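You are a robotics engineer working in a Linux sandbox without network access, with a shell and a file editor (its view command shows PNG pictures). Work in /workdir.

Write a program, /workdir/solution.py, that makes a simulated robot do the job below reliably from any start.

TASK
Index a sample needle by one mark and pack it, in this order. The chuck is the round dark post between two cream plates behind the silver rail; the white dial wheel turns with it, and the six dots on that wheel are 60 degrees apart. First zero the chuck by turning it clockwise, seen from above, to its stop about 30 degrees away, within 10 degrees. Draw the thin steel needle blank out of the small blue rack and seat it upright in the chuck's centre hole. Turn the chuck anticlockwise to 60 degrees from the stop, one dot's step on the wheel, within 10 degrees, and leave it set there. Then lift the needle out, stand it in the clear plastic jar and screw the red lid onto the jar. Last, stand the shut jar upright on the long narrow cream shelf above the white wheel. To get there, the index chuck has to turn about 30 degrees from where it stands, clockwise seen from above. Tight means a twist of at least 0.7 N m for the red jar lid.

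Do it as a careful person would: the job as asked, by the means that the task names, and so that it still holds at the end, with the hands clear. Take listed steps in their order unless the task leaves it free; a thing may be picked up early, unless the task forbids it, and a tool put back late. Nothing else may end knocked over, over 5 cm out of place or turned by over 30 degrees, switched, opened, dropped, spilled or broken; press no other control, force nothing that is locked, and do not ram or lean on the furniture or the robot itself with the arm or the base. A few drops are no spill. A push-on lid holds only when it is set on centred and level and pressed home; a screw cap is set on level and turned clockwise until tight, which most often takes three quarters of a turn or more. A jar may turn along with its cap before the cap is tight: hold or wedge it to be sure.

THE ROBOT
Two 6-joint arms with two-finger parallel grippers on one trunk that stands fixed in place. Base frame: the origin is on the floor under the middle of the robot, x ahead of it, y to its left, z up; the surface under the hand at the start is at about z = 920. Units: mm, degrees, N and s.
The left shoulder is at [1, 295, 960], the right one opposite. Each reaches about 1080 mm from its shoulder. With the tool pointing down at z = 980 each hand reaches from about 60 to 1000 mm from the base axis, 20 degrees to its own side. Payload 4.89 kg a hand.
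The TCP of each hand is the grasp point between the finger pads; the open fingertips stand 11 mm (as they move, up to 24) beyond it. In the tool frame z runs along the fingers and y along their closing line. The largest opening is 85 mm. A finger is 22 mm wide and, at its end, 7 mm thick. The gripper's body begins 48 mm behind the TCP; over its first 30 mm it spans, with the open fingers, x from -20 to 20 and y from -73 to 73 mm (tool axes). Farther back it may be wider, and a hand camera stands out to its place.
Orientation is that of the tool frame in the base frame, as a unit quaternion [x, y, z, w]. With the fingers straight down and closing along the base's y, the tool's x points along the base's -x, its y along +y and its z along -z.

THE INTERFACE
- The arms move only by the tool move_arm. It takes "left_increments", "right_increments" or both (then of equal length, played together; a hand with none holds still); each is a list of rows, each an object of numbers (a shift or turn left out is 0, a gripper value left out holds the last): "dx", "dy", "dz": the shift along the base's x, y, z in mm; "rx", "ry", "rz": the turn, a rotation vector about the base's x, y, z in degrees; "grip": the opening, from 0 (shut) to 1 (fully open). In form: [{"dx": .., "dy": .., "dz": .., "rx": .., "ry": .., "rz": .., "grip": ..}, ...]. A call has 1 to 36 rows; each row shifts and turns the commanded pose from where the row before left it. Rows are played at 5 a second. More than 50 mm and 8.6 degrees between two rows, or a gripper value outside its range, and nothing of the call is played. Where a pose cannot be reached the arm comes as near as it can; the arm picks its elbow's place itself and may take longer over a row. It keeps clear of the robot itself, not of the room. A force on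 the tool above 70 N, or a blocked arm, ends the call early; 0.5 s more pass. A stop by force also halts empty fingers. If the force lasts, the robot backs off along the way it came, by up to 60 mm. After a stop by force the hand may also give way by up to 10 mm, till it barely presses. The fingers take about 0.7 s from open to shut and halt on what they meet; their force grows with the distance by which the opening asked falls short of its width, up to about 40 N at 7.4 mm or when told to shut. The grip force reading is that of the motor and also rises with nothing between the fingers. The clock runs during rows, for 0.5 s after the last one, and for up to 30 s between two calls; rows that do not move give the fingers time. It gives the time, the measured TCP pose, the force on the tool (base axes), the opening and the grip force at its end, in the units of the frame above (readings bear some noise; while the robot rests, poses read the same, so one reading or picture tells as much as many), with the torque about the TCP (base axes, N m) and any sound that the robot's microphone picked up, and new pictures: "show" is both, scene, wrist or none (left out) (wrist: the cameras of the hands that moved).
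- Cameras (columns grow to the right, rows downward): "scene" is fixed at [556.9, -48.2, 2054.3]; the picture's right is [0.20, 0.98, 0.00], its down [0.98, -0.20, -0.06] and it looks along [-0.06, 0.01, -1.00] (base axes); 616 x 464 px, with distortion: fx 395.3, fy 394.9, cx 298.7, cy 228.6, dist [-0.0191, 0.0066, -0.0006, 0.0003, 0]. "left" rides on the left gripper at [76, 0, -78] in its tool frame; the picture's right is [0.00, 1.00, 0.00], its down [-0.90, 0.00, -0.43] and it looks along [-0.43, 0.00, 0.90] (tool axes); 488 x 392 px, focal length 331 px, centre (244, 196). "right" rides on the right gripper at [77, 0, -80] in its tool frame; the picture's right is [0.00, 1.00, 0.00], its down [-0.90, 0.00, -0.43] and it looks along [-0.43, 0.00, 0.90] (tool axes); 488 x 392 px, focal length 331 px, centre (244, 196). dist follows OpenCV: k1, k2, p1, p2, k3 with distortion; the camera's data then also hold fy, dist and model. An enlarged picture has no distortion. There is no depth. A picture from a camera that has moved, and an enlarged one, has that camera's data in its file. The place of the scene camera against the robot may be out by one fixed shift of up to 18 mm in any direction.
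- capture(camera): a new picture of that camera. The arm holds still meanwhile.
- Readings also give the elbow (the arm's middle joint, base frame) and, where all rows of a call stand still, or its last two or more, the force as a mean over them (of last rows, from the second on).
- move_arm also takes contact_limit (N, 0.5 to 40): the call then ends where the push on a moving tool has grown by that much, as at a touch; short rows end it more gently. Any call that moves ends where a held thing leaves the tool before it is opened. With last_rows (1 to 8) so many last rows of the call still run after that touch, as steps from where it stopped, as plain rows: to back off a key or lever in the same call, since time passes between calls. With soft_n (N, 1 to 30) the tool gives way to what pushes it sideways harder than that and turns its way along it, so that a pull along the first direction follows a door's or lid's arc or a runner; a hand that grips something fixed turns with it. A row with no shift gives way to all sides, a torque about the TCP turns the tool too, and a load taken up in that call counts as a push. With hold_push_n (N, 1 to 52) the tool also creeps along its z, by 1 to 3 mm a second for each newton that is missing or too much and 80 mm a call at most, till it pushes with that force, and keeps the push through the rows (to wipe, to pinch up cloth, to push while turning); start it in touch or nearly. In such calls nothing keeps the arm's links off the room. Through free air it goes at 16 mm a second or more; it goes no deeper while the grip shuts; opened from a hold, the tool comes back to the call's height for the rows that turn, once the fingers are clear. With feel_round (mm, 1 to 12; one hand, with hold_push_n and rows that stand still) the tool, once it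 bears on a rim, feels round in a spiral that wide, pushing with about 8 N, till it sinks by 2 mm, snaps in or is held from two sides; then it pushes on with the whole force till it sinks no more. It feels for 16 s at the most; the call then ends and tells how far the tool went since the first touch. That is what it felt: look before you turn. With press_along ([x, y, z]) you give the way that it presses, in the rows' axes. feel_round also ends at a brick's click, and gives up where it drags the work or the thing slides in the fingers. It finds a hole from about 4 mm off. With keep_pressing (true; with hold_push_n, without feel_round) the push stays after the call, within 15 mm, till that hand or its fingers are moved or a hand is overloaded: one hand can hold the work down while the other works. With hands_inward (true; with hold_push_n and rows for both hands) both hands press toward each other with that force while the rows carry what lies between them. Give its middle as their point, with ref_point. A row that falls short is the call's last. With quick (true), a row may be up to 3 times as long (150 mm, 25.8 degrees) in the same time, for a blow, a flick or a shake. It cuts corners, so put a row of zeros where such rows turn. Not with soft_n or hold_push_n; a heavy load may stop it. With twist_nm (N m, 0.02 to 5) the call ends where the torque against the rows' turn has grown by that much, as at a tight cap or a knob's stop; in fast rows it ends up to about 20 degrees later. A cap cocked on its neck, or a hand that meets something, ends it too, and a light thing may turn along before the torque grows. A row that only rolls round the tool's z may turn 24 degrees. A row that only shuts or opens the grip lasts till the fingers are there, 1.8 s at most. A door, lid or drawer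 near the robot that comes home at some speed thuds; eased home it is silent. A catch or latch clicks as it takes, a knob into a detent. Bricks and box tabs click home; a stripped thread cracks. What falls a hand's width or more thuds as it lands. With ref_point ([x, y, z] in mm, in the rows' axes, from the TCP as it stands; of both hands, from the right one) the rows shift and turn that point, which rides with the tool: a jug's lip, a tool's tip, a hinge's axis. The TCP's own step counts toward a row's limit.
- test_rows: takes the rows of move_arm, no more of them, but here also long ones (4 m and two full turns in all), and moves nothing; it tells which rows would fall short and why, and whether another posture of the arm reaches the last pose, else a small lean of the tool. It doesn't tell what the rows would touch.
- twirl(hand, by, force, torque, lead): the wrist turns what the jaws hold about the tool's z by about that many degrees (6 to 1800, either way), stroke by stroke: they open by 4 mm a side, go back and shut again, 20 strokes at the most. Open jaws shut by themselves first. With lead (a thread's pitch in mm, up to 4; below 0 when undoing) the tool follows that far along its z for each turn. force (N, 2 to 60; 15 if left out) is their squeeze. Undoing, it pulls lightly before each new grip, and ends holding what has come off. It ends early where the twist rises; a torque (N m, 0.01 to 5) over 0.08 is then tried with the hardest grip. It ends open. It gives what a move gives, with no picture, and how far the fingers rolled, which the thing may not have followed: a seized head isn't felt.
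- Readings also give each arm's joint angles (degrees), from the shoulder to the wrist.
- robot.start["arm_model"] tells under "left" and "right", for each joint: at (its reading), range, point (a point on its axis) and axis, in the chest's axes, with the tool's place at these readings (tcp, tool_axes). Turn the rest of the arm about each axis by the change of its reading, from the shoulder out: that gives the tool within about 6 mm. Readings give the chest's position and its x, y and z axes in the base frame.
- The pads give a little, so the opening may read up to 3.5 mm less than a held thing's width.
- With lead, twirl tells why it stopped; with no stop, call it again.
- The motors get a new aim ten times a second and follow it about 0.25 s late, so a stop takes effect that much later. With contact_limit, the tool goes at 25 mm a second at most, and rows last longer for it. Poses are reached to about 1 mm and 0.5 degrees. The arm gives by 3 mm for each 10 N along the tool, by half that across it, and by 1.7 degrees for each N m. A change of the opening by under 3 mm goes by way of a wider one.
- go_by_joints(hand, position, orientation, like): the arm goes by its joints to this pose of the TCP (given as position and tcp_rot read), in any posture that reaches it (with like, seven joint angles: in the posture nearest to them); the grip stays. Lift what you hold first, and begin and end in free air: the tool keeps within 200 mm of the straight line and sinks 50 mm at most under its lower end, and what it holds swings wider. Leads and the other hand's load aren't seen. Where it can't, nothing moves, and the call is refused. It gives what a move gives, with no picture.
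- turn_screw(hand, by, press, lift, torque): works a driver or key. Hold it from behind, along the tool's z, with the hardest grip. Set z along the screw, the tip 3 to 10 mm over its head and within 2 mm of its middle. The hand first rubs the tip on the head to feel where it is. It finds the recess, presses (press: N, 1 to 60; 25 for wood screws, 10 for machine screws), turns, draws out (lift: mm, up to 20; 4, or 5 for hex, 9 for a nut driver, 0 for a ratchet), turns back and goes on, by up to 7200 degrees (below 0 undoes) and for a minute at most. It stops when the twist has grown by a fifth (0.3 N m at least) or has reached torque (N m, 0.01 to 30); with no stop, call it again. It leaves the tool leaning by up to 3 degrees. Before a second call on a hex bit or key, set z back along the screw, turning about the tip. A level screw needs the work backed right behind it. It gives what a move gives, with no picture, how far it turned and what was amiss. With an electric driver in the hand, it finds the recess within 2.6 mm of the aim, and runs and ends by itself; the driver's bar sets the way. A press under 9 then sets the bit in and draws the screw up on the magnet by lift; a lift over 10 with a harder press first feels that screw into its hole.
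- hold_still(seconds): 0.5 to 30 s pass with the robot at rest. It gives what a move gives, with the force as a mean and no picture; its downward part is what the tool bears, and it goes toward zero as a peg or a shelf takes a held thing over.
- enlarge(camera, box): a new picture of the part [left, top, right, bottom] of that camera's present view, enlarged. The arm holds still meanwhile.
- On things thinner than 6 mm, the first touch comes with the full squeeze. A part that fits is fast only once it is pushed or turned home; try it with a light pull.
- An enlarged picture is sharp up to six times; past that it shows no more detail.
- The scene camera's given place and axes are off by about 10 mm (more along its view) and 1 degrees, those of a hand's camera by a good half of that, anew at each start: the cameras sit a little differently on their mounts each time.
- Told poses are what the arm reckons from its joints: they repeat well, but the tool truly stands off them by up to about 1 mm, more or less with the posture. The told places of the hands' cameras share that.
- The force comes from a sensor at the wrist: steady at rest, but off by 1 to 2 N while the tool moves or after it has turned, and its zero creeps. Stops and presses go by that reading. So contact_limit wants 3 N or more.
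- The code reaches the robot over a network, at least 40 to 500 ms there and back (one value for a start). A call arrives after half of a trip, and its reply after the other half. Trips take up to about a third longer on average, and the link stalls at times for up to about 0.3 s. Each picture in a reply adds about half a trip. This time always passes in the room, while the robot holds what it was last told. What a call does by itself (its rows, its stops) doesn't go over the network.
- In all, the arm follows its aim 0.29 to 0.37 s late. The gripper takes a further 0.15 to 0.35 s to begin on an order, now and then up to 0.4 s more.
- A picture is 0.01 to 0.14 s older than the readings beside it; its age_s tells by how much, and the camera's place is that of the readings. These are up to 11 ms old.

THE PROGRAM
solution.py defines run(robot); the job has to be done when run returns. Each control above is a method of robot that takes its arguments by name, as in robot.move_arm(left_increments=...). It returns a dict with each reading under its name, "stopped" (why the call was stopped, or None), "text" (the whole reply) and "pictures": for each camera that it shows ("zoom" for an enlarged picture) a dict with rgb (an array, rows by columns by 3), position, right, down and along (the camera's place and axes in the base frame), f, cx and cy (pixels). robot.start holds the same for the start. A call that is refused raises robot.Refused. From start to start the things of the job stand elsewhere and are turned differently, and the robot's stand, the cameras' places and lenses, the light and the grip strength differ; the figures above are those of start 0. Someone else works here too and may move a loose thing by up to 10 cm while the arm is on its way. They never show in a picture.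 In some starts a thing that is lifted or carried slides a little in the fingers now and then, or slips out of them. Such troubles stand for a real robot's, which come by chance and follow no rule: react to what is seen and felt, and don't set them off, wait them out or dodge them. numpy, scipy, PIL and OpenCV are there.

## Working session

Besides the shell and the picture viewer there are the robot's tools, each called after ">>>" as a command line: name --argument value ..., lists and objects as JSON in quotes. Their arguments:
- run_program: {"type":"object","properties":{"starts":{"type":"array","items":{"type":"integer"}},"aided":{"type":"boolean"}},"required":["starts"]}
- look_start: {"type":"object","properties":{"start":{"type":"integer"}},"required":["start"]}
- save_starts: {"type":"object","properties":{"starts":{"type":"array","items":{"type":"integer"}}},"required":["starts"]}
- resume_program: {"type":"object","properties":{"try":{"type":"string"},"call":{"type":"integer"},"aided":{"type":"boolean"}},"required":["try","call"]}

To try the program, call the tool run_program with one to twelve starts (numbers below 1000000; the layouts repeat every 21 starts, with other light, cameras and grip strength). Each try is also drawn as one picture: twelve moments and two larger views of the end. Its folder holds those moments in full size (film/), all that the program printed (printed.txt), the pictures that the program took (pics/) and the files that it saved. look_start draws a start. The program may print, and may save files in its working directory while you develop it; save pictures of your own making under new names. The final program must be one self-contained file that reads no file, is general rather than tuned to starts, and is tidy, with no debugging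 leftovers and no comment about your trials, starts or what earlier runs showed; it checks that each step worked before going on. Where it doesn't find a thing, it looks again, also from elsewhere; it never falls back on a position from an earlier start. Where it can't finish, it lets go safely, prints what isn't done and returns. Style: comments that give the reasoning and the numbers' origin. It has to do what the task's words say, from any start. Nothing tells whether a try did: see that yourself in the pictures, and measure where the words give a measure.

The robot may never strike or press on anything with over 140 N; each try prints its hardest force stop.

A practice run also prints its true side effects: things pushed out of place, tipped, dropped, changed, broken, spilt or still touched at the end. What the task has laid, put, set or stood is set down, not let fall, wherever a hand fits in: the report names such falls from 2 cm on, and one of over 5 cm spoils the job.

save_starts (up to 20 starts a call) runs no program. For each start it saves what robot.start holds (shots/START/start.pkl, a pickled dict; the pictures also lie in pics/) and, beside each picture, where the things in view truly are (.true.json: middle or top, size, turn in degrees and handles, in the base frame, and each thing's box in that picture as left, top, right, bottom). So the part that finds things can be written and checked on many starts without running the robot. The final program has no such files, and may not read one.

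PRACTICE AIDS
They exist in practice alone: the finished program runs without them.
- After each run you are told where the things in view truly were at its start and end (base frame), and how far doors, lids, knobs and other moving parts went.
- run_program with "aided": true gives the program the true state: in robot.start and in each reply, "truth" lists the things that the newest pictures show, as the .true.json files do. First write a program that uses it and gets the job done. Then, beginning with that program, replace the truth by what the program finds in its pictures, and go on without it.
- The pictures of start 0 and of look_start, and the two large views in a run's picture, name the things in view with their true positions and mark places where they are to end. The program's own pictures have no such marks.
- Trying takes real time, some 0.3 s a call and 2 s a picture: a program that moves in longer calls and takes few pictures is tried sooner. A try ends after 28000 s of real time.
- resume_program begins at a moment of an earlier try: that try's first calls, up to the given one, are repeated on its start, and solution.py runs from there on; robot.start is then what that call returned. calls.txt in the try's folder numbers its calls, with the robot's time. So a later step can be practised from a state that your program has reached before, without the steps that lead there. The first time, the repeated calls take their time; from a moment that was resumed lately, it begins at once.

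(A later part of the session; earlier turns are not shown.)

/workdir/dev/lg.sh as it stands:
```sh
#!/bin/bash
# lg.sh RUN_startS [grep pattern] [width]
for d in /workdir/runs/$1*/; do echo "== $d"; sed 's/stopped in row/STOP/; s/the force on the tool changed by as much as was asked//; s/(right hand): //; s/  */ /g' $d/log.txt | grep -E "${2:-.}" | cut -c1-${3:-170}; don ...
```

>>> run_program --starts '[4203,4204,4210,4211,4216,4217,4218,4219,4220,4202,4214,4209]'

```text
start 4203: the program ran to its end; ended at 360 s after 180 calls; force stops 0; side effects: none; picture: runs/033_start4203/film.png
truly, at the start (base frame, mm): index chuck middle [685.0, -183.0, 1006.0], turned to 30.0 degrees (shut 0.0, open 240.0); needle blank middle [415.0, 98.0, 986.0], turned -90.0 degrees; index chuck bore top [685.0, -183.0, 1000.0], turned -60.0 degrees; needle jar middle [334.0, -26.0, 994.0], turned 120.0 degrees; narrow feed shelf top [800.0, -40.0, 1078.0], turned -90.0 degrees; needle pallet middle [711.0, -372.0, 1196.0], turned -90.0 degrees; needle pallet middle [710.0, -371.0, 1176.0], turned -91.0 degrees; red jar lid middle [380.0, -200.0, 927.0], turned -90.0 degrees; needle pallet middle [711.0, -373.0, 1155.0], turned -90.0 degrees; needle pallet middle [710.0, -372.0, 1135.0], turned -90.0 degrees; needle pallet middle [711.0, -371.0, 1114.0], turned -91.0 degrees; blue needle rack middle [449.0, 100.0, 942.0], turned 0.0 degrees; needle pallet middle [710.0, -373.0, 1094.0], turned -90.0 degrees; needle pallet middle [711.0, -372.0, 1073.0], turned -90.0 degrees; needle pallet middle [710.0, -371.0, 1053.0], turned -91.0 degrees; banded card pack middle [402.0, 295.0, 957.0], turned -90.0 degrees
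truly, at the end (base frame, mm): index chuck middle [685.0, -183.0, 1006.0], turned to 61.9 degrees (shut 0.0, open 240.0); needle blank middle [809.0, -34.0, 1141.0], turned -87.0 degrees; index chuck bore top [685.0, -183.0, 1000.0], turned -28.0 degrees; needle jar middle [800.0, -29.0, 1152.0], turned 93.0 degrees; narrow feed shelf top [800.0, -40.0, 1078.0], turned -90.0 degrees; blue needle rack middle [449.0, 100.0, 942.0], turned 0.0 degrees; banded card pack middle [402.0, 295.0, 957.0], turned -90.0 degrees; red jar lid middle [800.0, -29.0, 1222.0], turned -172.0 degrees; white index wheel middle [654.0, 18.0, 975.0], turned to 61.9 degrees (shut 0.0, open 240.0); card holder middle [400.0, 295.0, 950.0], turned -90.0 degrees
truly, parts that move: index chuck turns from 0 (shut) to 240 (open) degrees: 30 at the start, 0.4 to 61.9 on the way, 61.9 at the end; white index wheel turns from 0 (shut) to 240 (open) degrees: 30 at the start, 0.4 to 61.9 on the way, 61.9 at the end

start 4204: the program ran to its end; ended at 347 s after 178 calls; force stops 0; side effects: none; picture: runs/033_start4204/film.png
truly, at the start (base frame, mm): index chuck middle [685.0, -133.0, 1006.0], turned to 30.0 degrees (shut 0.0, open 240.0); needle blank middle [366.0, 183.0, 986.0], turned -90.0 degrees; index chuck bore top [685.0, -133.0, 1000.0], turned -60.0 degrees; needle jar middle [430.0, -11.0, 994.0], turned -74.0 degrees; narrow feed shelf top [800.0, 10.0, 1078.0], turned -90.0 degrees; blue needle rack middle [400.0, 185.0, 942.0], turned 0.0 degrees; banded card pack middle [402.0, 345.0, 957.0], turned -90.0 degrees; card holder middle [400.0, 345.0, 950.0], turned -90.0 degrees; white index wheel middle [654.0, 68.0, 975.0], turned to 30.0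 degrees (shut 0.0, open 240.0); red jar lid middle [380.0, -150.0, 927.0], turned -90.0 degrees; needle pallet middle [711.0, -322.0, 1196.0], turned -90.0 degrees; needle pallet middle [710.0, -321.0, 1176.0], turned -91.0 degrees; needle pallet middle [711.0, -323.0, 1155.0], turned -90.0 degrees; needle pallet middle [710.0, -322.0, 1135.0], turned -90.0 degrees
truly, at the end (base frame, mm): index chuck middle [685.0, -133.0, 1006.0], turned to 60.0 degrees (shut 0.0, open 240.0); needle blank middle [802.0, 7.0, 1141.0], turned -95.0 degrees; index chuck bore top [685.0, -133.0, 1000.0], turned -30.0 degrees; needle jar middle [793.0, 15.0, 1152.0], turned -106.0 degrees; narrow feed shelf top [800.0, 10.0, 1078.0], turned -90.0 degrees; banded card pack middle [402.0, 345.0, 957.0], turned -90.0 degrees; blue needle rack middle [400.0, 185.0, 942.0], turned 0.0 degrees; card holder middle [400.0, 345.0, 950.0], turned -90.0 degrees; red jar lid middle [793.0, 15.0, 1222.0], turned 174.0 degrees; white index wheel middle [654.0, 68.0, 975.0], turned to 60.0 degrees (shut 0.0, open 240.0)
truly, parts that move: index chuck turns from 0 (shut) to 240 (open) degrees: 30 at the start, 0.1 to 60 on the way, 60 at the end; white index wheel turns from 0 (shut) to 240 (open) degrees: 30 at the start, 0.1 to 60 on the way, 60 at the end

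start 4210: the program ran to its end; ended at 303 s after 159 calls; force stops 0; side effects: none; picture: runs/033_start4210/film.png
truly, at the start (base frame, mm): index chuck middle [685.0, -133.0, 1006.0], turned to 30.0 degrees (shut 0.0, open 240.0); needle blank middle [366.0, 206.0, 986.0], turned -90.0 degrees; index chuck bore top [685.0, -133.0, 1000.0], turned -60.0 degrees; needle jar middle [433.0, 55.0, 994.0], turned 176.0 degrees; narrow feed shelf top [800.0, 10.0, 1078.0], turned -90.0 degrees; red jar lid middle [380.0, -150.0, 927.0], turned -90.0 degrees; blue needle rack middle [400.0, 208.0, 942.0], turned 0.0 degrees; needle pallet middle [711.0, -322.0, 1196.0], turned -90.0 degrees; needle pallet middle [710.0, -321.0, 1176.0], turned -91.0 degrees; needle pallet middle [711.0, -323.0, 1155.0], turned -90.0 degrees; needle pallet middle [710.0, -322.0, 1135.0], turned -90.0 degrees; needle pallet middle [711.0, -321.0, 1114.0], turned -91.0 degrees; needle pallet middle [710.0, -323.0, 1094.0], turned -90.0 degrees; banded card pack middle [402.0, 345.0, 957.0], turned -90.0 degrees; needle pallet middle [711.0, -322.0, 1073.0], turned -90.0 degrees
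truly, at the end (base frame, mm): index chuck middle [685.0, -133.0, 1006.0], turned to 61.2 degrees (shut 0.0, open 240.0); needle blank middle [808.0, 16.0, 1141.0], turned -84.0 degrees; index chuck bore top [685.0, -133.0, 1000.0], turned -29.0 degrees; needle jar middle [798.0, 21.0, 1152.0], turned 155.0 degrees; narrow feed shelf top [800.0, 10.0, 1078.0], turned -90.0 degrees; banded card pack middle [402.0, 345.0, 957.0], turned -90.0 degrees; card holder middle [400.0, 345.0, 950.0], turned -90.0 degrees; blue needle rack middle [400.0, 207.0, 942.0], turned 1.0 degrees; red jar lid middle [798.0, 21.0, 1222.0], turned -173.0 degrees; white index wheel middle [654.0, 68.0, 975.0], turned to 61.2 degrees (shut 0.0, open 240.0)
truly, parts that move: index chuck turns from 0 (shut) to 240 (open) degrees: 30 at the start, 0.3 to 61.2 on the way, 61.2 at the end; white index wheel turns from 0 (shut) to 240 (open) degrees: 30 at the start, 0.3 to 61.2 on the way, 61.2 at the end

start 4211: the program ran to its end; ended at 310 s after 177 calls; force stops 0; side effects: none; picture: runs/033_start4211/film.png
truly, at the start (base frame, mm): index chuck middle [685.0, -133.0, 1006.0], turned to 30.0 degrees (shut 0.0, open 240.0); needle blank middle [440.0, 149.0, 986.0], turned -90.0 degrees; index chuck bore top [685.0, -133.0, 1000.0], turned -60.0 degrees; needle jar middle [401.0, -229.0, 994.0], turned 21.0 degrees; narrow feed shelf top [800.0, 10.0, 1078.0], turned -90.0 degrees; needle pallet middle [711.0, -322.0, 1196.0], turned -90.0 degrees; needle pallet middle [710.0, -321.0, 1176.0], turned -91.0 degrees; needle pallet middle [711.0, -323.0, 1155.0], turned -90.0 degrees; needle pallet middle [710.0, -322.0, 1135.0], turned -90.0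 degrees; needle pallet middle [711.0, -321.0, 1114.0], turned -91.0 degrees; needle pallet middle [710.0, -323.0, 1094.0], turned -90.0 degrees; needle pallet middle [711.0, -322.0, 1073.0], turned -90.0 degrees; needle pallet middle [710.0, -321.0, 1053.0], turned -91.0 degrees; needle pallet middle [711.0, -323.0, 1033.0], turned -90.0 degrees; blue needle rack middle [477.0, 150.0, 942.0], turned 0.0 degrees; needle pallet middle [710.0, -322.0, 1012.0], turned -90.0 degrees
truly, at the end (base frame, mm): index chuck middle [685.0, -133.0, 1006.0], turned to 60.2 degrees (shut 0.0, open 240.0); needle blank middle [792.0, 29.0, 1141.0], turned -68.0 degrees; index chuck bore top [685.0, -133.0, 1000.0], turned -30.0 degrees; needle jar middle [802.0, 26.0, 1152.0], turned 12.0 degrees; banded card pack middle [402.0, 345.0, 957.0], turned -90.0 degrees; blue needle rack middle [477.0, 150.0, 942.0], turned 0.0 degrees; card holder middle [400.0, 345.0, 950.0], turned -90.0 degrees; red jar lid middle [802.0, 26.0, 1222.0], turned 157.0 degrees; white index wheel middle [654.0, 68.0, 975.0], turned to 60.2 degrees (shut 0.0, open 240.0)
truly, parts that move: index chuck turns from 0 (shut) to 240 (open) degrees: 30 at the start, 0.2 to 60.2 on the way, 60.2 at the end; white index wheel turns from 0 (shut) to 240 (open) degrees: 30 at the start, 0.2 to 60.2 on the way, 60.2 at the end

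start 4216: the program ran to its end; ended at 322 s after 171 calls; force stops 0; side effects: none; picture: runs/033_start4216/film.png
truly, at the start (base frame, mm): index chuck middle [685.0, -183.0, 1006.0], turned to 30.0 degrees (shut 0.0, open 240.0); needle blank middle [366.0, 141.0, 986.0], turned -90.0 degrees; index chuck bore top [685.0, -183.0, 1000.0], turned -60.0 degrees; needle jar middle [462.0, -142.0, 994.0], turned -65.0 degrees; narrow feed shelf top [800.0, -40.0, 1078.0], turned -90.0 degrees; blue needle rack middle [400.0, 143.0, 942.0], turned 0.0 degrees; red jar lid middle [380.0, -200.0, 927.0], turned -90.0 degrees; white index wheel middle [654.0, 18.0, 975.0], turned to 30.0 degrees (shut 0.0, open 240.0); banded card pack middle [402.0, 295.0, 957.0], turned -90.0 degrees; needle pallet middle [711.0, -372.0, 1196.0], turned -90.0 degrees
truly, at the end (base frame, mm): index chuck middle [685.0, -183.0, 1006.0], turned to 60.8 degrees (shut 0.0, open 240.0); needle blank middle [793.0, -18.0, 1141.0], turned 16.0 degrees; index chuck bore top [685.0, -183.0, 1000.0], turned -29.0 degrees; needle jar middle [797.0, -29.0, 1152.0], turned -77.0 degrees; narrow feed shelf top [800.0, -40.0, 1078.0], turned -90.0 degrees; blue needle rack middle [400.0, 143.0, 942.0], turned 0.0 degrees; banded card pack middle [402.0, 295.0, 957.0], turned -90.0 degrees; red jar lid middle [797.0, -29.0, 1222.0], turned 175.0 degrees; white index wheel middle [654.0, 18.0, 975.0], turned to 60.8 degrees (shut 0.0, open 240.0); card holder middle [400.0, 295.0, 950.0], turned -90.0 degrees
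truly, parts that move: index chuck turns from 0 (shut) to 240 (open) degrees: 30 at the start, 0.4 to 60.8 on the way, 60.8 at the end; white index wheel turns from 0 (shut) to 240 (open) degrees: 30 at the start, 0.4 to 60.8 on the way, 60.8 at the end

start 4217: the program ran to its end; ended at 345 s after 170 calls; force stops 0; side effects: none; picture: runs/033_start4217/film.png
truly, at the start (base frame, mm): index chuck middle [685.0, -133.0, 1006.0], turned to 30.0 degrees (shut 0.0, open 240.0); needle blank middle [366.0, 105.0, 986.0], turned -90.0 degrees; index chuck bore top [685.0, -133.0, 1000.0], turned -60.0 degrees; needle jar middle [464.0, -107.0, 994.0], turned -134.0 degrees; narrow feed shelf top [800.0, 10.0, 1078.0], turned -90.0 degrees; needle pallet middle [711.0, -322.0, 1196.0], turned -90.0 degrees; needle pallet middle [710.0, -321.0, 1176.0], turned -91.0 degrees; needle pallet middle [711.0, -323.0, 1155.0], turned -90.0 degrees; blue needle rack middle [400.0, 107.0, 942.0], turned 0.0 degrees; needle pallet middle [710.0, -322.0, 1135.0], turned -90.0 degrees; needle pallet middle [711.0, -321.0, 1114.0], turned -91.0 degrees; needle pallet middle [710.0, -323.0, 1094.0], turned -90.0 degrees; red jar lid middle [380.0, -150.0, 927.0], turned -90.0 degrees; needle pallet middle [711.0, -322.0, 1073.0], turned -90.0 degrees; needle pallet middle [710.0, -321.0, 1053.0], turned -91.0 degrees; needle pallet middle [711.0, -323.0, 1033.0], turned -90.0 degrees
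truly, at the end (base frame, mm): index chuck middle [685.0, -133.0, 1006.0], turned to 61.1 degrees (shut 0.0, open 240.0); needle blank middle [792.0, 30.0, 1141.0], turned 27.0 degrees; index chuck bore top [685.0, -133.0, 1000.0], turned -29.0 degrees; needle jar middle [803.0, 25.0, 1152.0], turned -144.0 degrees; blue needle rack middle [400.0, 107.0, 942.0], turned 0.0 degrees; banded card pack middle [402.0, 345.0, 957.0], turned -90.0 degrees; card holder middle [400.0, 345.0, 950.0], turned -90.0 degrees; red jar lid middle [803.0, 25.0, 1222.0], turned 179.0 degrees; white index wheel middle [654.0, 68.0, 975.0], turned to 61.1 degrees (shut 0.0, open 240.0)
truly, parts that move: index chuck turns from 0 (shut) to 240 (open) degrees: 30 at the start, 0.2 to 61.1 on the way, 61.1 at the end; white index wheel turns from 0 (shut) to 240 (open) degrees: 30 at the start, 0.2 to 61.1 on the way, 61.1 at the end

start 4218: the program ran to its end; ended at 377 s after 163 calls; force stops 0; side effects: none; picture: runs/033_start4218/film.png
truly, at the start (base frame, mm): index chuck middle [735.0, -183.0, 1006.0], turned to 30.0 degrees (shut 0.0, open 240.0); needle blank middle [416.0, 174.0, 986.0], turned -90.0 degrees; index chuck bore top [735.0, -183.0, 1000.0], turned -60.0 degrees; needle jar middle [399.0, 15.0, 994.0], turned 65.0 degrees; narrow feed shelf top [850.0, -40.0, 1078.0], turned -90.0 degrees; blue needle rack middle [450.0, 176.0, 942.0], turned 0.0 degrees; red jar lid middle [430.0, -200.0, 927.0], turned -90.0 degrees; banded card pack middle [452.0, 295.0, 957.0], turned -90.0 degrees; needle pallet middle [761.0, -372.0, 1196.0], turned -90.0 degrees; needle pallet middle [760.0, -371.0, 1176.0], turned -90.0 degrees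; card holder middle [450.0, 295.0, 950.0], turned -90.0 degrees; needle pallet middle [761.0, -373.0, 1155.0], turned -89.0 degrees; needle pallet middle [760.0, -372.0, 1135.0], turned -90.0 degrees; needle pallet middle [761.0, -371.0, 1114.0], turned -91.0 degrees; needle pallet middle [760.0, -373.0, 1094.0], turned -90.0 degrees; needle pallet middle [761.0, -372.0, 1073.0], turned -90.0 degrees
truly, at the end (base frame, mm): index chuck middle [735.0, -183.0, 1006.0], turned to 61.9 degrees (shut 0.0, open 240.0); needle blank middle [486.0, -147.0, 922.0], turned -61.0 degrees; index chuck bore top [735.0, -183.0, 1000.0], turned -28.0 degrees; needle jar middle [839.0, -22.0, 1152.0], turned 44.0 degrees; blue needle rack middle [450.0, 175.0, 942.0], turned 1.0 degrees; banded card pack middle [452.0, 295.0, 957.0], turned -90.0 degrees
truly, parts that move: index chuck turns from 0 (shut) to 240 (open) degrees: 30 at the start, 0.6 to 61.9 on the way, 61.9 at the end; white index wheel turns from 0 (shut) to 240 (open) degrees: 30 at the start, 0.6 to 61.9 on the way, 61.9 at the end

start 4219: the program ran to its end; ended at 321 s after 179 calls; force stops 0; side effects: none; picture: runs/033_start4219/film.png
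truly, at the start (base frame, mm): index chuck middle [685.0, -133.0, 1006.0], turned to 30.0 degrees (shut 0.0, open 240.0); needle blank middle [366.0, 196.0, 986.0], turned -90.0 degrees; index chuck bore top [685.0, -133.0, 1000.0], turned -60.0 degrees; needle jar middle [309.0, 92.0, 994.0], turned -171.0 degrees; narrow feed shelf top [800.0, 10.0, 1078.0], turned -90.0 degrees; blue needle rack middle [400.0, 198.0, 942.0], turned 0.0 degrees; banded card pack middle [402.0, 345.0, 957.0], turned -90.0 degrees; card holder middle [400.0, 345.0, 950.0], turned -90.0 degrees; red jar lid middle [380.0, -150.0, 927.0], turned -90.0 degrees; needle pallet middle [711.0, -322.0, 1196.0], turned -90.0 degrees; white index wheel middle [654.0, 68.0, 975.0], turned to 30.0 degrees (shut 0.0, open 240.0); needle pallet middle [710.0, -321.0, 1176.0], turned -91.0 degrees; needle pallet middle [711.0, -323.0, 1155.0], turned -90.0 degrees; needle pallet middle [710.0, -322.0, 1135.0], turned -90.0 degrees
truly, at the end (base frame, mm): index chuck middle [685.0, -133.0, 1006.0], turned to 60.9 degrees (shut 0.0, open 240.0); needle blank middle [793.0, 34.0, 1141.0], turned -80.0 degrees; index chuck bore top [685.0, -133.0, 1000.0], turned -29.0 degrees; needle jar middle [801.0, 25.0, 1152.0], turned 164.0 degrees; narrow feed shelf top [800.0, 10.0, 1078.0], turned -90.0 degrees; banded card pack middle [402.0, 345.0, 957.0], turned -90.0 degrees; blue needle rack middle [400.0, 198.0, 942.0], turned 0.0 degrees; card holder middle [400.0, 345.0, 950.0], turned -90.0 degrees; red jar lid middle [801.0, 25.0, 1222.0], turned 171.0 degrees; white index wheel middle [654.0, 68.0, 975.0], turned to 60.9 degrees (shut 0.0, open 240.0)
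truly, parts that move: index chuck turns from 0 (shut) to 240 (open) degrees: 30 at the start, 0.6 to 60.9 on the way, 60.9 at the end; white index wheel turns from 0 (shut) to 240 (open) degrees: 30 at the start, 0.6 to 60.9 on the way, 60.9 at the end

start 4220: the program ran to its end; ended at 312 s after 162 calls; force stops 0; side effects: needle jar/cap is still touched; picture: runs/033_start4220/film.png
truly, at the start (base frame, mm): index chuck middle [685.0, -133.0, 1006.0], turned to 30.0 degrees (shut 0.0, open 240.0); needle blank middle [366.0, 186.0, 986.0], turned -90.0 degrees; index chuck bore top [685.0, -133.0, 1000.0], turned -60.0 degrees; needle jar middle [467.0, 100.0, 994.0], turned -12.0 degrees; narrow feed shelf top [800.0, 10.0, 1078.0], turned -90.0 degrees; blue needle rack middle [400.0, 188.0, 942.0], turned 0.0 degrees; red jar lid middle [380.0, -150.0, 927.0], turned -90.0 degrees; banded card pack middle [402.0, 345.0, 957.0], turned -90.0 degrees; card holder middle [400.0, 345.0, 950.0], turned -90.0 degrees; needle pallet middle [711.0, -322.0, 1196.0], turned -90.0 degrees; needle pallet middle [710.0, -321.0, 1176.0], turned -91.0 degrees; needle pallet middle [711.0, -323.0, 1155.0], turned -90.0 degrees; needle pallet middle [710.0, -322.0, 1135.0], turned -90.0 degrees; needle pallet middle [711.0, -321.0, 1114.0], turned -91.0 degrees; white index wheel middle [654.0, 68.0, 975.0], turned to 30.0 degrees (shut 0.0, open 240.0); needle pallet middle [710.0, -323.0, 1094.0], turned -90.0 degrees
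truly, at the end (base frame, mm): index chuck middle [685.0, -133.0, 1006.0], turned to 60.6 degrees (shut 0.0, open 240.0); needle blank middle [478.0, 97.0, 983.0], turned 31.0 degrees; index chuck bore top [685.0, -133.0, 1000.0], turned -29.0 degrees; needle jar middle [467.0, 99.0, 994.0], turned -12.0 degrees; narrow feed shelf top [800.0, 10.0, 1078.0], turned -90.0 degrees; red jar lid middle [473.0, 89.0, 1212.0], turned 125.0 degrees; blue needle rack middle [400.0, 188.0, 942.0], turned 0.0 degrees; white index wheel middle [654.0, 68.0, 975.0], turned to 60.6 degrees (shut 0.0, open 240.0); banded card pack middle [402.0, 345.0, 957.0], turned -90.0 degrees; card holder middle [400.0, 345.0, 950.0], turned -90.0 degrees
truly, parts that move: index chuck turns from 0 (shut) to 240 (open) degrees: 30 at the start, 0.5 to 60.6 on the way, 60.6 at the end; white index wheel turns from 0 (shut) to 240 (open) degrees: 30 at the start, 0.5 to 60.6 on the way, 60.6 at the end
Stopped: the lid is not to be seen on the jar's rim. Not done: setting the lid on the jar; screwing the lid down; tightening the lid; standing the jar on the shelf

start 4202: the program ran to its end; ended at 318 s after 186 calls; force stops 0; side effects: none; picture: runs/033_start4202/film.png
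truly, at the start (base frame, mm): index chuck middle [685.0, -133.0, 1006.0], turned to 30.0 degrees (shut 0.0, open 240.0); needle blank middle [366.0, 109.0, 986.0], turned -90.0 degrees; index chuck bore top [685.0, -133.0, 1000.0], turned -60.0 degrees; needle jar middle [328.0, -66.0, 994.0], turned -30.0 degrees; narrow feed shelf top [800.0, 10.0, 1078.0], turned -90.0 degrees; blue needle rack middle [400.0, 111.0, 942.0], turned 0.0 degrees; white index wheel middle [654.0, 68.0, 975.0], turned to 30.0 degrees (shut 0.0, open 240.0); red jar lid middle [380.0, -150.0, 927.0], turned -90.0 degrees; banded card pack middle [402.0, 345.0, 957.0], turned -90.0 degrees; needle pallet middle [711.0, -322.0, 1196.0], turned -90.0 degrees; needle pallet middle [710.0, -321.0, 1176.0], turned -90.0 degrees; card holder middle [400.0, 345.0, 950.0], turned -90.0 degrees; needle pallet middle [711.0, -323.0, 1155.0], turned -89.0 degrees; needle pallet middle [710.0, -322.0, 1135.0], turned -90.0 degrees
truly, at the end (base frame, mm): index chuck middle [685.0, -133.0, 1006.0], turned to 59.8 degrees (shut 0.0, open 240.0); needle blank middle [340.0, -20.0, 983.0], turned -65.0 degrees; index chuck bore top [685.0, -133.0, 1000.0], turned -30.0 degrees; needle jar middle [349.0, -27.0, 994.0], turned -36.0 degrees; narrow feed shelf top [800.0, 10.0, 1078.0], turned -90.0 degrees; red jar lid middle [349.0, -27.0, 1064.0], turned -162.0 degrees; blue needle rack middle [400.0, 111.0, 942.0], turned 0.0 degrees; banded card pack middle [402.0, 345.0, 957.0], turned -90.0 degrees; card holder middle [400.0, 345.0, 950.0], turned -90.0 degrees; white index wheel middle [654.0, 68.0, 975.0], turned to 59.8 degrees (shut 0.0, open 240.0)
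truly, parts that move: index chuck turns from 0 (shut) to 240 (open) degrees: 30 at the start, 0.2 to 59.8 on the way, 59.8 at the end; white index wheel turns from 0 (shut) to 240 (open) degrees: 30 at the start, 0.2 to 59.8 on the way, 59.8 at the end
Stopped: the right hand met something on its way. Not done: standing the jar on the shelf

start 4214: the program ran to its end; ended at 298 s after 158 calls; force stops 0; side effects: none; picture: runs/033_start4214/film.png
truly, at the start (base frame, mm): index chuck middle [685.0, -133.0, 1006.0], turned to 30.0 degrees (shut 0.0, open 240.0); needle blank middle [440.0, 148.0, 986.0], turned -90.0 degrees; index chuck bore top [685.0, -133.0, 1000.0], turned -60.0 degrees; needle jar middle [452.0, -60.0, 994.0], turned 2.0 degrees; narrow feed shelf top [800.0, 10.0, 1078.0], turned -90.0 degrees; blue needle rack middle [474.0, 150.0, 942.0], turned 0.0 degrees; red jar lid middle [380.0, -150.0, 927.0], turned -90.0 degrees; needle pallet middle [711.0, -322.0, 1196.0], turned -90.0 degrees; needle pallet middle [710.0, -321.0, 1176.0], turned -91.0 degrees; needle pallet middle [711.0, -323.0, 1155.0], turned -90.0 degrees; white index wheel middle [654.0, 68.0, 975.0], turned to 30.0 degrees (shut 0.0, open 240.0); needle pallet middle [710.0, -322.0, 1135.0], turned -90.0 degrees; banded card pack middle [402.0, 345.0, 957.0], turned -90.0 degrees
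truly, at the end (base frame, mm): index chuck middle [685.0, -133.0, 1006.0], turned to 60.7 degrees (shut 0.0, open 240.0); needle blank middle [792.0, 26.0, 1141.0], turned -75.0 degrees; index chuck bore top [685.0, -133.0, 1000.0], turned -29.0 degrees; needle jar middle [802.0, 23.0, 1152.0], turned -13.0 degrees; narrow feed shelf top [800.0, 10.0, 1078.0], turned -90.0 degrees; banded card pack middle [402.0, 345.0, 957.0], turned -90.0 degrees; blue needle rack middle [474.0, 150.0, 942.0], turned 0.0 degrees; card holder middle [400.0, 345.0, 950.0], turned -90.0 degrees; red jar lid middle [802.0, 23.0, 1222.0], turned -179.0 degrees; white index wheel middle [654.0, 68.0, 975.0], turned to 60.7 degrees (shut 0.0, open 240.0)
truly, parts that move: index chuck turns from 0 (shut) to 240 (open) degrees: 30 at the start, 0.6 to 60.7 on the way, 60.7 at the end; white index wheel turns from 0 (shut) to 240 (open) degrees: 30 at the start, 0.6 to 60.7 on the way, 60.7 at the end

start 4209: the program ran to its end; ended at 338 s after 170 calls; force stops 0; side effects: none; picture: runs/033_start4209/film.png
truly, at the start (base frame, mm): index chuck middle [685.0, -133.0, 1006.0], turned to 30.0 degrees (shut 0.0, open 240.0); needle blank middle [366.0, 220.0, 986.0], turned -90.0 degrees; index chuck bore top [685.0, -133.0, 1000.0], turned -60.0 degrees; needle jar middle [398.0, 104.0, 994.0], turned 128.0 degrees; narrow feed shelf top [800.0, 10.0, 1078.0], turned -90.0 degrees; blue needle rack middle [400.0, 222.0, 942.0], turned 0.0 degrees; red jar lid middle [380.0, -150.0, 927.0], turned -90.0 degrees; banded card pack middle [402.0, 345.0, 957.0], turned -90.0 degrees; needle pallet middle [711.0, -322.0, 1196.0], turned -90.0 degrees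; card holder middle [400.0, 345.0, 950.0], turned -90.0 degrees; needle pallet middle [710.0, -321.0, 1176.0], turned -90.0 degrees; needle pallet middle [711.0, -323.0, 1155.0], turned -89.0 degrees; needle pallet middle [710.0, -322.0, 1135.0], turned -90.0 degrees; needle pallet middle [711.0, -321.0, 1114.0], turned -91.0 degrees; needle pallet middle [710.0, -323.0, 1094.0], turned -90.0 degrees
truly, at the end (base frame, mm): index chuck middle [685.0, -133.0, 1006.0], turned to 61.4 degrees (shut 0.0, open 240.0); needle blank middle [785.0, 19.0, 1141.0], turned 10.0 degrees; index chuck bore top [685.0, -133.0, 1000.0], turned -29.0 degrees; needle jar middle [796.0, 17.0, 1152.0], turned 106.0 degrees; narrow feed shelf top [800.0, 10.0, 1078.0], turned -90.0 degrees; banded card pack middle [402.0, 345.0, 957.0], turned -90.0 degrees; card holder middle [400.0, 345.0, 950.0], turned -90.0 degrees; blue needle rack middle [400.0, 222.0, 942.0], turned 0.0 degrees; red jar lid middle [796.0, 17.0, 1222.0], turned -171.0 degrees; white index wheel middle [654.0, 68.0, 975.0], turned to 61.4 degrees (shut 0.0, open 240.0)
truly, parts that move: index chuck turns from 0 (shut) to 240 (open) degrees: 30 at the start, 0.3 to 61.4 on the way, 61.4 at the end; white index wheel turns from 0 (shut) to 240 (open) degrees: 30 at the start, 0.3 to 61.4 on the way, 61.4 at the end
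```

```bash
cd /workdir/dev; ./lg.sh 033 "TROUBLE|heard" 150; ./lg.sh 033_start4218 | grep -B12 -A12 TROUBLE | cut -c1-150 | head -60
```

```text
== /workdir/runs/033_start4202/
20 39.3s stroke>twist r [ 685.2 -127.8 1047.2] F[-1.6 -1.6 -1.2] Mz -0.13 o58.0 j6 118 STOP 19 the torque grew by the amount asked {'heard': 'click'}
101 169.0s take_lid>make_room r [ 329.9 -67.1 1117.6] F[ 0.5 -0.4 0.3] Mz 0.0 o85.2 j6 35 {'heard': 'thud'}
!!! TROUBLE the right hand met something on its way
!!! TROUBLE the right hand met something on its way
!!! TROUBLE the right hand met something on its way
!!! TROUBLE the right hand met something on its way
!!! TROUBLE the right hand met something on its way
== /workdir/runs/033_start4203/
20 44.4s stroke>twist r [ 685. -177. 1048.] F[-0.5 0.6 1.5] Mz -0.14 o58.0 j6 114 STOP 19 the torque grew by the amount asked {'heard': 'click'}
!!! TROUBLE what the right hand held has slipped out
== /workdir/runs/033_start4204/
20 43.8s stroke>twist r [ 685.4 -125.9 1048.2] F[-0.7 0.1 0.2] Mz -0.1 o58.0 j6 118 STOP 19 the torque grew by the amount asked {'heard': 'click'}
!!! TROUBLE the lid is not to be seen on the jar's rim
== /workdir/runs/033_start4209/
20 43.9s stroke>twist r [ 685. -126. 1047.8] F[ 0.1 1.3 -1.1] Mz -0.29 o57.9 j6 117 STOP 19 the torque grew by the amount asked {'heard': 'click'}
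== /workdir/runs/033_start4210/
20 42.8s stroke>twist r [ 685.1 -125.9 1048.1] F[-0.8 -0.3 -0.3] Mz 0.05 o58.0 j6 118 STOP 19 the torque grew by the amount asked {'heard': 'click'}
== /workdir/runs/033_start4211/
20 39.0s stroke>twist r [ 685.7 -124.6 1048. ] F[-1.5 2.9 1.6] Mz -0.03 o58.1 j6 118 STOP 19 the torque grew by the amount asked {'heard': 'click'}
== /workdir/runs/033_start4214/
20 41.4s stroke>twist r [ 685. -126.2 1048. ] F[-0.8 0.6 -0.5] Mz -0.05 o58.1 j6 118 STOP 19 the torque grew by the amount asked {'heard': 'click'}
== /workdir/runs/033_start4216/
20 42.5s stroke>twist r [ 685. -175.8 1048.5] F[-1.9 -0.7 1.4] Mz -0.03 o58.1 j6 114 STOP 19 the torque grew by the amount asked {'heard': 'click'}
== /workdir/runs/033_start4217/
20 45.0s stroke>twist r [ 685.1 -126.7 1047.5] F[1.3 0.7 0.2] Mz -0.23 o58.0 j6 118 STOP 19 the torque grew by the amount asked {'heard': 'click'}
== /workdir/runs/033_start4218/
20 50.6s stroke>twist r [ 735.8 -176.9 1047.9] F[-0.8 2.2 -0.4] Mz -0.02 o58.1 j6 114 STOP 19 the torque grew by the amount asked {'heard': 'click'}
102 226.9s set_lid_on>take_lid r [ 433. -200.5 1170.2] F[ 0. -0.4 0.8] Mz 0.0 o72.4 j6 12 {'heard': 'thud, thud'}
108 239.0s set_lid_on>take_lid r [ 431.8 -200.1 1170.4] F[-0.2 -0.7 -0.1] Mz -0.02 o50.4 j6 12 {'heard': 'thud'}
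== /workdir/runs/033_start4219/
20 41.4s stroke>twist r [ 685.1 -124.3 1047.3] F[ 1.8 -0.4 -0.3] Mz -0.04 o58.0 j6 119 STOP 19 the torque grew by the amount asked {'heard': 'click'}
== /workdir/runs/033_start4220/
25 51.7s stroke>twist r [ 684.4 -126.6 1048.1] F[ 0.7 -1.2 0.9] Mz -0.08 o58.1 j6 118 STOP 19 the torque grew by the amount asked {'heard': 'click'}
!!! TROUBLE the lid is not to be seen on the jar's rim
!!! TROUBLE the lid is not to be seen on the jar's rim
!!! TROUBLE the lid is not to be seen on the jar's rim
!!! TROUBLE the lid is not to be seen on the jar's rim
!!! TROUBLE the lid is not to be seen on the jar's rim
!!! TROUBLE the right hand can't reach [ 379. -150. 1230.]
```

```bash
cd /workdir/dev; ./lg.sh 033_start4218 . 140 | sed -n '/^76 /,/^108 /p'; ls ../runs/033_start4218/pics | grep png | tr '\n' ' '; ./lg.sh 033_start4202 . 140 | sed -n '/^84 /,/^104 /p'
```

```text
76 172.3s needle_in_chuck>sight_needle r [ 736.9 -184.1 1184.6] F[ 3.1 -2.9 -1.4] Mz 0.0 o23.5 j6 25 
77 needle_in_chuck>sight_needle enlarge
 trace_needle ([ 737.1 -183.6 1043. ] [ 737.1 -183.7 1107. ] 0.51) 
 = sight_needle ([ 738.2 -183.8 1039. ] [-0. -0. 1.])
78 175.1s stand_needle_in_jar>draw_needle r [ 737.9 -183.7 1149.1] F[ 2.7 -3.6 -1. ] Mz 0.01 o23.5 j6 25 
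79 stand_needle_in_jar>draw_needle enlarge
 trace_needle ([ 738.1 -183.8 1043. ] [ 737.9 -183.9 1107. ] 0.50) 
80 178.2s draw_needle>pinch_needle r [ 737.8 -183.9 1132. ] F[-0.2 0.1 0.3] Mz 0.01 o23.5 j6 25 
81 180.3s pinch_needle>grip r [ 737.8 -183.9 1132. ] F[0. 0.2 0.4] Mz 0.0 o3.3 j6 25 
82 184.5s stand_needle_in_jar>draw_needle r [ 526.9 -180.2 1230. ] F[ 0.2 0.1 -0.1] Mz -0.01 o3.3 j6 29 
83 187.1s stand_needle_in_jar>hover_over r [ 403.1 -40.4 1230.2] F[ 0.9 -0.4 0.3] Mz 0.0 o3.3 j6 33 
84 stand_needle_in_jar>hover_over capture
 find_open_jar [402.1 15.9 920. ] 
85 189.6s stand_needle_in_jar r [ 402.2 16.1 1219.7] F[ 1.6 -0.2 -0.2] Mz 0.0 o3.3 j6 38 
86 192.0s stand_needle_in_jar r [ 402.2 15.9 1112.6] F[ 0.4 -0.1 -0.5] Mz 0.0 o3.3 j6 38 
87 stand_needle_in_jar>confirm enlarge
 find_open_jar [401.7 15.1 920. ] 
88 196.7s stand_needle_in_jar>feel r [ 401.8 15. 1063.4] F[0.2 0.1 0.1] Mz 0.0 o3.3 j6 38 
89 199.1s stand_needle_in_jar>release r [ 401.9 14. 1063.2] F[0.5 0.2 0.5] Mz -0.01 o3.3 j6 37 
90 201.0s stand_needle_in_jar r [ 401.9 14. 1063.2] F[0.4 0.3 0.9] Mz -0.01 o3.3 j6 37 
91 203.0s stand_needle_in_jar r [ 401.7 14.1 1071.4] F[0.3 0.1 0.2] Mz -0.01 o3.3 j6 37 
92 209.6s stand_needle_in_jar>release r [ 401.7 14.1 1071.3] F[ 0. -0.2 0. ] Mz -0.02 o3.3 j6 37 
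93 212.7s stand_needle_in_jar r [ 402.2 15.9 1137.5] F[ 0.5 -0.2 -0.7] Mz -0.01 o3.3 j6 38 
94 214.7s set_lid_on>clear_hands r [ 401.7 15.6 1230.7] F[ 0.2 0.2 -1.3] Mz -0.02 o3.3 j6 38 
95 216.4s wind_wrist>twist r [ 401.7 15.6 1230.1] F[ 0.5 0.8 -0.4] Mz -0.01 o3.3 j6 38 
96 217.9s take_lid>hover_over r [ 402.1 14.7 1230.7] F[-0.1 0.4 0. ] Mz -0.01 o3.3 j6 38 
97 take_lid>hover_over capture
 find_open_jar [403.9 14.5 920. ] 
98 220.6s hover_over>search r [ 370.3 0.5 1309.2] F[ 0.1 0.6 -0.5] Mz -0.02 o3.3 j6 39 
99 hover_over>search capture
 find_lid [ 432.4 -201.5 920. ] 
100 224.3s take_lid>hover_over r [ 432.2 -202.2 1230. ] F[-0.1 1.1 -0.1] Mz -0.02 o3.3 j6 12 
101 take_lid>hover_over capture
 find_lid [ 432.8 -200.4 920. ] 
102 226.9s set_lid_on>take_lid r [ 433. -200.5 1170.2] F[ 0. -0.4 0.8] Mz 0.0 o72.4 j6 12 {'heard': 'thud, thud'}
103 take_lid>confirm enlarge
 find_lid [ 432.6 -200.1 920. ] 
104 230.2s set_lid_on>take_lid r [ 432.3 -199.6 984.7] F[-0.2 0.2 0.1] Mz 0.01 o72.4 j6 12 
105 take_lid>confirm enlarge
 find_lid [ 432.2 -200. 920. ] 
106 233.9s set_lid_on>take_lid r [ 432.1 -200.1 944.7] F[-0.4 -0.8 -0.2] Mz 0.01 o72.4 j6 12 
107 236.3s take_lid>grip r [ 432.1 -200.1 944.7] F[-0.6 -0.4 0.2] Mz 0.0 o50.8 j6 12 
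108 239.0s set_lid_on>take_lid r [ 431.8 -200.1 1170.4] F[-0.2 -0.7 -0.1] Mz -0.02 o50.4 j6 12 {'heard': 'thud'}
000_left.png 000_right.png 000_scene.png 006_right.png 007_zoom.png 009_zoom.png 012_zoom.png 015_zoom.png 018_zoom.png 019_right.png 022_zoom.png 033_zoom.png 037_right.png 039_right.png 042_right.png 044_zoom.png 047_zoom.png 049_zoom.png 056_zoom.png 059_zoom.png 071_zoom.png 073_zoom.png 076_zoom.png 086_zoom.png 096_zoom.png 099_zoom.png 101_zoom.png 103_zoom.png 109_right.png 113_zoom.png 125_right.png 128_right.png 130_right.png 132_zoom.png 134_zoom.png 140_zoom.png 145_zoom.png 151_zoom.png 154_right.png 187_right.png 191_right.png 200_right.png 84 stand_needle_in_jar>confirm enlarge
 find_open_jar [329.2 -67. 920. ] 
85 144.4s stand_needle_in_jar>feel r [ 329. -67.3 1063.9] F[-0.1 -0.1 0.2] Mz 0.01 o3.2 j6 35 
86 146.3s stand_needle_in_jar>release r [ 328.8 -67.1 1064.2] F[ 0.3 -0.1 2.2] Mz -0.01 o3.2 j6 35 
87 147.8s stand_needle_in_jar r [ 328.8 -67.1 1064.2] F[ 0. -0.4 2.2] Mz -0.01 o3.2 j6 35 
88 149.2s stand_needle_in_jar r [ 328.9 -67. 1071.2] F[ 0.1 0.2 -0.5] Mz -0.01 o3.2 j6 35 
89 155.3s stand_needle_in_jar>release r [ 328.9 -67. 1071.1] F[ 0.1 0. -0.2] Mz -0.01 o3.2 j6 35 
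90 158.0s stand_needle_in_jar r [ 328.7 -66.8 1138.2] F[ 0.1 0.1 -0.6] Mz -0.03 o3.2 j6 35 
91 159.4s set_lid_on>clear_hands r [ 328.5 -66.9 1230.2] F[-0.1 -0.4 -0.5] Mz -0.03 o3.2 j6 35 
92 160.5s wind_wrist>twist r [ 328.6 -66.9 1230.1] F[-0.2 -0.2 -0.4] Mz -0.02 o3.2 j6 35 
93 161.6s take_lid>hover_over r [ 330. -66.9 1230. ] F[-0.2 0. -0.2] Mz -0.01 o3.2 j6 35 
94 take_lid>hover_over capture
 find_open_jar [330.3 -67.6 920. ] 
95 163.4s hover_over>search r [ 369.3 -0.3 1309.6] F[-0.1 -0.1 -0.6] Mz -0.01 o3.2 j6 39 
96 hover_over>search capture
 find_lid [ 381.9 -151.2 920. ] 
97 165.5s take_lid>hover_over r [ 381.8 -151.2 1230.4] F[ 0.4 -0.1 -0.4] Mz -0.01 o3.2 j6 21 
98 take_lid>hover_over capture
 find_lid [ 381. -151. 920.] 
99 167.2s make_room>hover_over r [ 330.5 -67.3 1230.2] F[-0.1 -0.7 -0.1] Mz -0.01 o3.2 j6 35 
100 make_room>hover_over capture
 find_open_jar [330.3 -67.2 920. ] 
101 169.0s take_lid>make_room r [ 329.9 -67.1 1117.6] F[ 0.5 -0.4 0.3] Mz 0.0 o85.2 j6 35 {'heard': 'thud'}
102 make_room>confirm enlarge
 find_open_jar [330.1 -67.6 920. ] 
103 171.6s take_lid>make_room r [ 330. -68.1 1030.6] F[0.5 0. 0.2] Mz -0.01 o85.2 j6 35 
104 174.2s make_room>grip r [ 329.9 -68.1 1030.9] F[0.2 0.1 0.3] Mz -0.01 o59.6 j6 35 
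```

```bash
cd /workdir/dev; ./lg.sh 033 "jar>release" 140 | cut -c1-110; ./lg.sh 025 "jar>release" 140 | cut -c1-110| head -30; grep -n -A14 "def lower_needle_into_jar\|def stand_needle_in_jar" p3_old.py | tail -12; grep -n "release(" p3_old.py
```

```text
== /workdir/runs/033_start4202/
86 146.3s stand_needle_in_jar>release r [ 328.8 -67.1 1064.2] F[ 0.3 -0.1 2.2] Mz -0.01 o3.2 j6 35 
89 155.3s stand_needle_in_jar>release r [ 328.9 -67. 1071.1] F[ 0.1 0. -0.2] Mz -0.01 o3.2 j6 35 
== /workdir/runs/033_start4203/
100 193.1s stand_needle_in_jar>release r [ 334.2 -26.4 1062.3] F[-1.1 0.6 0.2] Mz 0.0 o6.0 j6 39 
103 198.4s stand_needle_in_jar>release r [ 333.8 -26.7 1070.6] F[-0.4 0.3 -0.6] Mz -0.02 o0.0 j6 39 
== /workdir/runs/033_start4204/
88 169.8s stand_needle_in_jar>release r [ 429.5 -11.6 1063. ] F[ 0.3 -0.2 0.4] Mz -0.02 o6.7 j6 34 
91 175.2s stand_needle_in_jar>release r [ 429.6 -11.6 1070.8] F[ 0.2 0.2 -0.3] Mz -0.02 o0.0 j6 34 
== /workdir/runs/033_start4209/
85 168.2s stand_needle_in_jar>release r [ 398.8 102.4 1063. ] F[-0.2 0.2 -0.3] Mz 0.0 o5.1 j6 45 
88 173.4s stand_needle_in_jar>release r [ 398.5 102.6 1071.4] F[-0.4 0.1 -0.8] Mz -0.01 o0.0 j6 45 
== /workdir/runs/033_start4210/
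86 161.9s stand_needle_in_jar>release r [ 433.6 55.2 1062.6] F[-0.2 -0.8 -0.2] Mz -0.01 o2.0 j6 39 
89 166.9s stand_needle_in_jar>release r [ 433.4 55.2 1070.6] F[-0.2 -0.8 0. ] Mz -0.02 o0.0 j6 39 
== /workdir/runs/033_start4211/
85 147.1s stand_needle_in_jar>release r [ 402.6 -227.4 1062.7] F[ 0. -0.2 -0.6] Mz -0.01 o7.9 j6 9 
88 151.7s stand_needle_in_jar>release r [ 402.7 -227.2 1070.9] F[-0.5 0. -1. ] Mz -0.04 o0.0 j6 9 
== /workdir/runs/033_start4214/
85 156.5s stand_needle_in_jar>release r [ 453.1 -59.6 1062.9] F[-0.4 0.8 -1.1] Mz 0.0 o6.1 j6 28 
88 161.4s stand_needle_in_jar>release r [ 452.8 -59.9 1070.4] F[-0.7 1.3 -0.7] Mz -0.01 o0.0 j6 28 
== /workdir/runs/033_start4216/
86 158.1s stand_needle_in_jar>release r [ 461.3 -142.3 1063. ] F[-0.3 -0.3 0.2] Mz 0.0 o5.1 j6 19 
89 163.0s stand_needle_in_jar>release r [ 461.4 -142.4 1070.8] F[ 0. -0.2 -0.3] Mz -0.01 o0.0 j6 19 
== /workdir/runs/033_start4217/
85 170.2s stand_needle_in_jar>release r [ 465.2 -106.7 1062.9] F[-0.3 -0.3 0.3] Mz 0.0 o6.0 j6 22 
88 175.8s stand_needle_in_jar>release r [ 465.4 -106.8 1070.8] F[ 0.1 0.3 -0.2] Mz 0.01 o0.0 j6 22 
== /workdir/runs/033_start4218/
89 199.1s stand_needle_in_jar>release r [ 401.9 14. 1063.2] F[0.5 0.2 0.5] Mz -0.01 o3.3 j6 37 
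92 209.6s stand_needle_in_jar>release r [ 401.7 14.1 1071.3] F[ 0. -0.2 0. ] Mz -0.02 o3.3 j6 37 
== /workdir/runs/033_start4219/
89 158.8s stand_needle_in_jar>release r [ 309.2 92.6 1062.8] F[ 0.4 -0.1 -0.1] Mz -0.03 o8.4 j6 50 
92 163.7s stand_needle_in_jar>release r [ 309.4 92.6 1070.5] F[ 0.4 0.2 -0.1] Mz 0.01 o0.0 j6 50 
== /workdir/runs/033_start4220/
94 188.8s stand_needle_in_jar>release r [ 466.2 98.3 1061.7] F[-0.6 0.3 -0.3] Mz -0.03 o6.8 j6 40 
97 194.2s stand_needle_in_jar>release r [ 466. 98.4 1070. ] F[ 0.2 0. -0.3] Mz -0.03 o0.0 j6 40 
== /workdir/runs/025_start2100/
85 181.3s stand_needle_in_jar>release r [ 461.5 -0.5 1062.9] F[0.4 0.4 0.5] Mz 0.0 o5.2 j6 33 
88 186.8s stand_needle_in_jar>release r [ 461.4 -0.4 1070.6] F[-0.3 -0.4 0.3] Mz -0.02 o0.0 j6 33 
155 334.4s shelve_jar>release r [ 803.6 -27.1 1188.7] F[-0.3 -0.3 0.3] Mz 0.03 o85.2 j6 17 
== /workdir/runs/025_start2101/
88 154.7s stand_needle_in_jar>release r [ 484.8 -2.8 1062.4] F[0.3 0.5 0. ] Mz 0.02 o8.0 j6 32 
91 160.2s stand_needle_in_jar>release r [ 485. -2.6 1070.1] F[-0.1 0.4 -0.4] Mz 0.0 o0.0 j6 32 
160 286.4s shelve_jar>release r [ 801.9 20.4 1188.1] F[0.2 0.1 0.4] Mz 0.0 o85.2 j6 21 
== /workdir/runs/025_start2102/
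86 181.8s stand_needle_in_jar>release r [ 329.2 -66.5 1063.9] F[ 0.1 -0.6 0.9] Mz -0.01 o8.4 j6 35 
89 188.9s stand_needle_in_jar>release r [ 329.6 -66.1 1071.5] F[ 0. 0.8 -0.7] Mz -0.01 o0.0 j6 35 
== /workdir/runs/025_start2105/
89 185.3s stand_needle_in_jar>release r [ 461.6 -161.6 1062.8] F[-0.1 -0.2 0.6] Mz -0.01 o3.2 j6 16 
92 191.1s stand_needle_in_jar>release r [ 461.3 -161.6 1071. ] F[ 0.1 0.3 -0.2] Mz -0.03 o0.0 j6 16 
180 387.6s shelve_jar>release r [ 795.6 -28.3 1188. ] F[ 0.5 -0.3 -0.2] Mz 0.01 o84.8 j6 17 
== /workdir/runs/025_start2106/
95 165.4s stand_needle_in_jar>release r [ 486.4 -6.7 1063.1] F[-0.4 -0.2 0.3] Mz 0.0 o5.2 j6 31 
98 170.3s stand_needle_in_jar>release r [ 486.6 -6.7 1071.3] F[-0.3 -0.7 -0.5] Mz -0.04 o0.0 j6 31 
175 308.9s shelve_jar>release r [ 797.4 26.6 1188.6] F[ 0.3 0. -0.2] Mz 0.03 o85.3 j6 19 
== /workdir/runs/025_start2107/
86 156.9s stand_needle_in_jar>release r [ 487.3 -180.1 1063.1] F[-0.3 -0.1 -0.1] Mz 0.0 o7.7 j6 13 
89 162.8s stand_needle_in_jar>release r [ 487.7 -180.2 1070.5] F[0.1 0.2 0.2] Mz 0.01 o0.0 j6 13 
170 317.1s shelve_jar>release r [ 797.2 18.6 1190.4] F[-0.1 0.5 0.2] Mz -0.06 o84.7 j6 20 
== /workdir/runs/025_start2108/
== /workdir/runs/025_start2109/
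87 157.9s stand_needle_in_jar>release r [ 398. 103. 1062.5] F[ 0.4 0.6 -0.6] Mz -0.01 o3.3 j6 45 
90 167.2s stand_needle_in_jar>release r [ 397.9 103. 1070.5] F[-0.3 0.1 -0.8] Mz -0.01 o3.3 j6 45 
168 312.2s shelve_jar>release r [ 800.6 23.3 1193.3] F[-0.2 -0.1 -0.3] Mz 0.03 o84.7 j6 21 
== /workdir/runs/025_start2112/
== /workdir/runs/025_start2113/
271-            self.take_needle_from_chuck()
272-        jar = self.hover_over(find_open_jar, "jar")
273-        rim = BENCH + JAR_HEIGHT
274-        hand.go(at_height(jar, rim + FINGERTIP + 20), pace=20.0)
275-        jar = self.confirm(find_open_jar, "jar", BENCH + RING_HEIGHT)
276-        # The shut fingers just fit the neck down to 30 mm, and then have room to open by 3 mm.
277-        if hand.feel(at_height(jar, rim + FINGERTIP - 29) - hand.position, pace=4.0):
278-            if hand.to_base(self.tip)[2] > BENCH + JAR_FLOOR + 15:
279-                raise Trouble("the needle does not go down into the jar")
280-            hand.go(hand.position + 1.5 * Z)
281-        hand.release(2 * NEEDLE_RADIUS + 3.0)
282-        hand.play([[0]] * 3)
25:            left.release(FULL_OPENING)
134:        hand.release(CHUCK_OPENING)
262:        hand.release(NEEDLE_OPENING)
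281:        hand.release(2 * NEEDLE_RADIUS + 3.0)
285:        hand.release(0.0)
322:        hand.release(FULL_OPENING)
379:        hand.release(2 * LID_RADIUS + 9)
394:        hand.release(2 * LID_RADIUS + 9)
445:        hand.release(FULL_OPENING)
476:            hand.release(min(hand.read("opening") + 9, FULL_OPENING))
```

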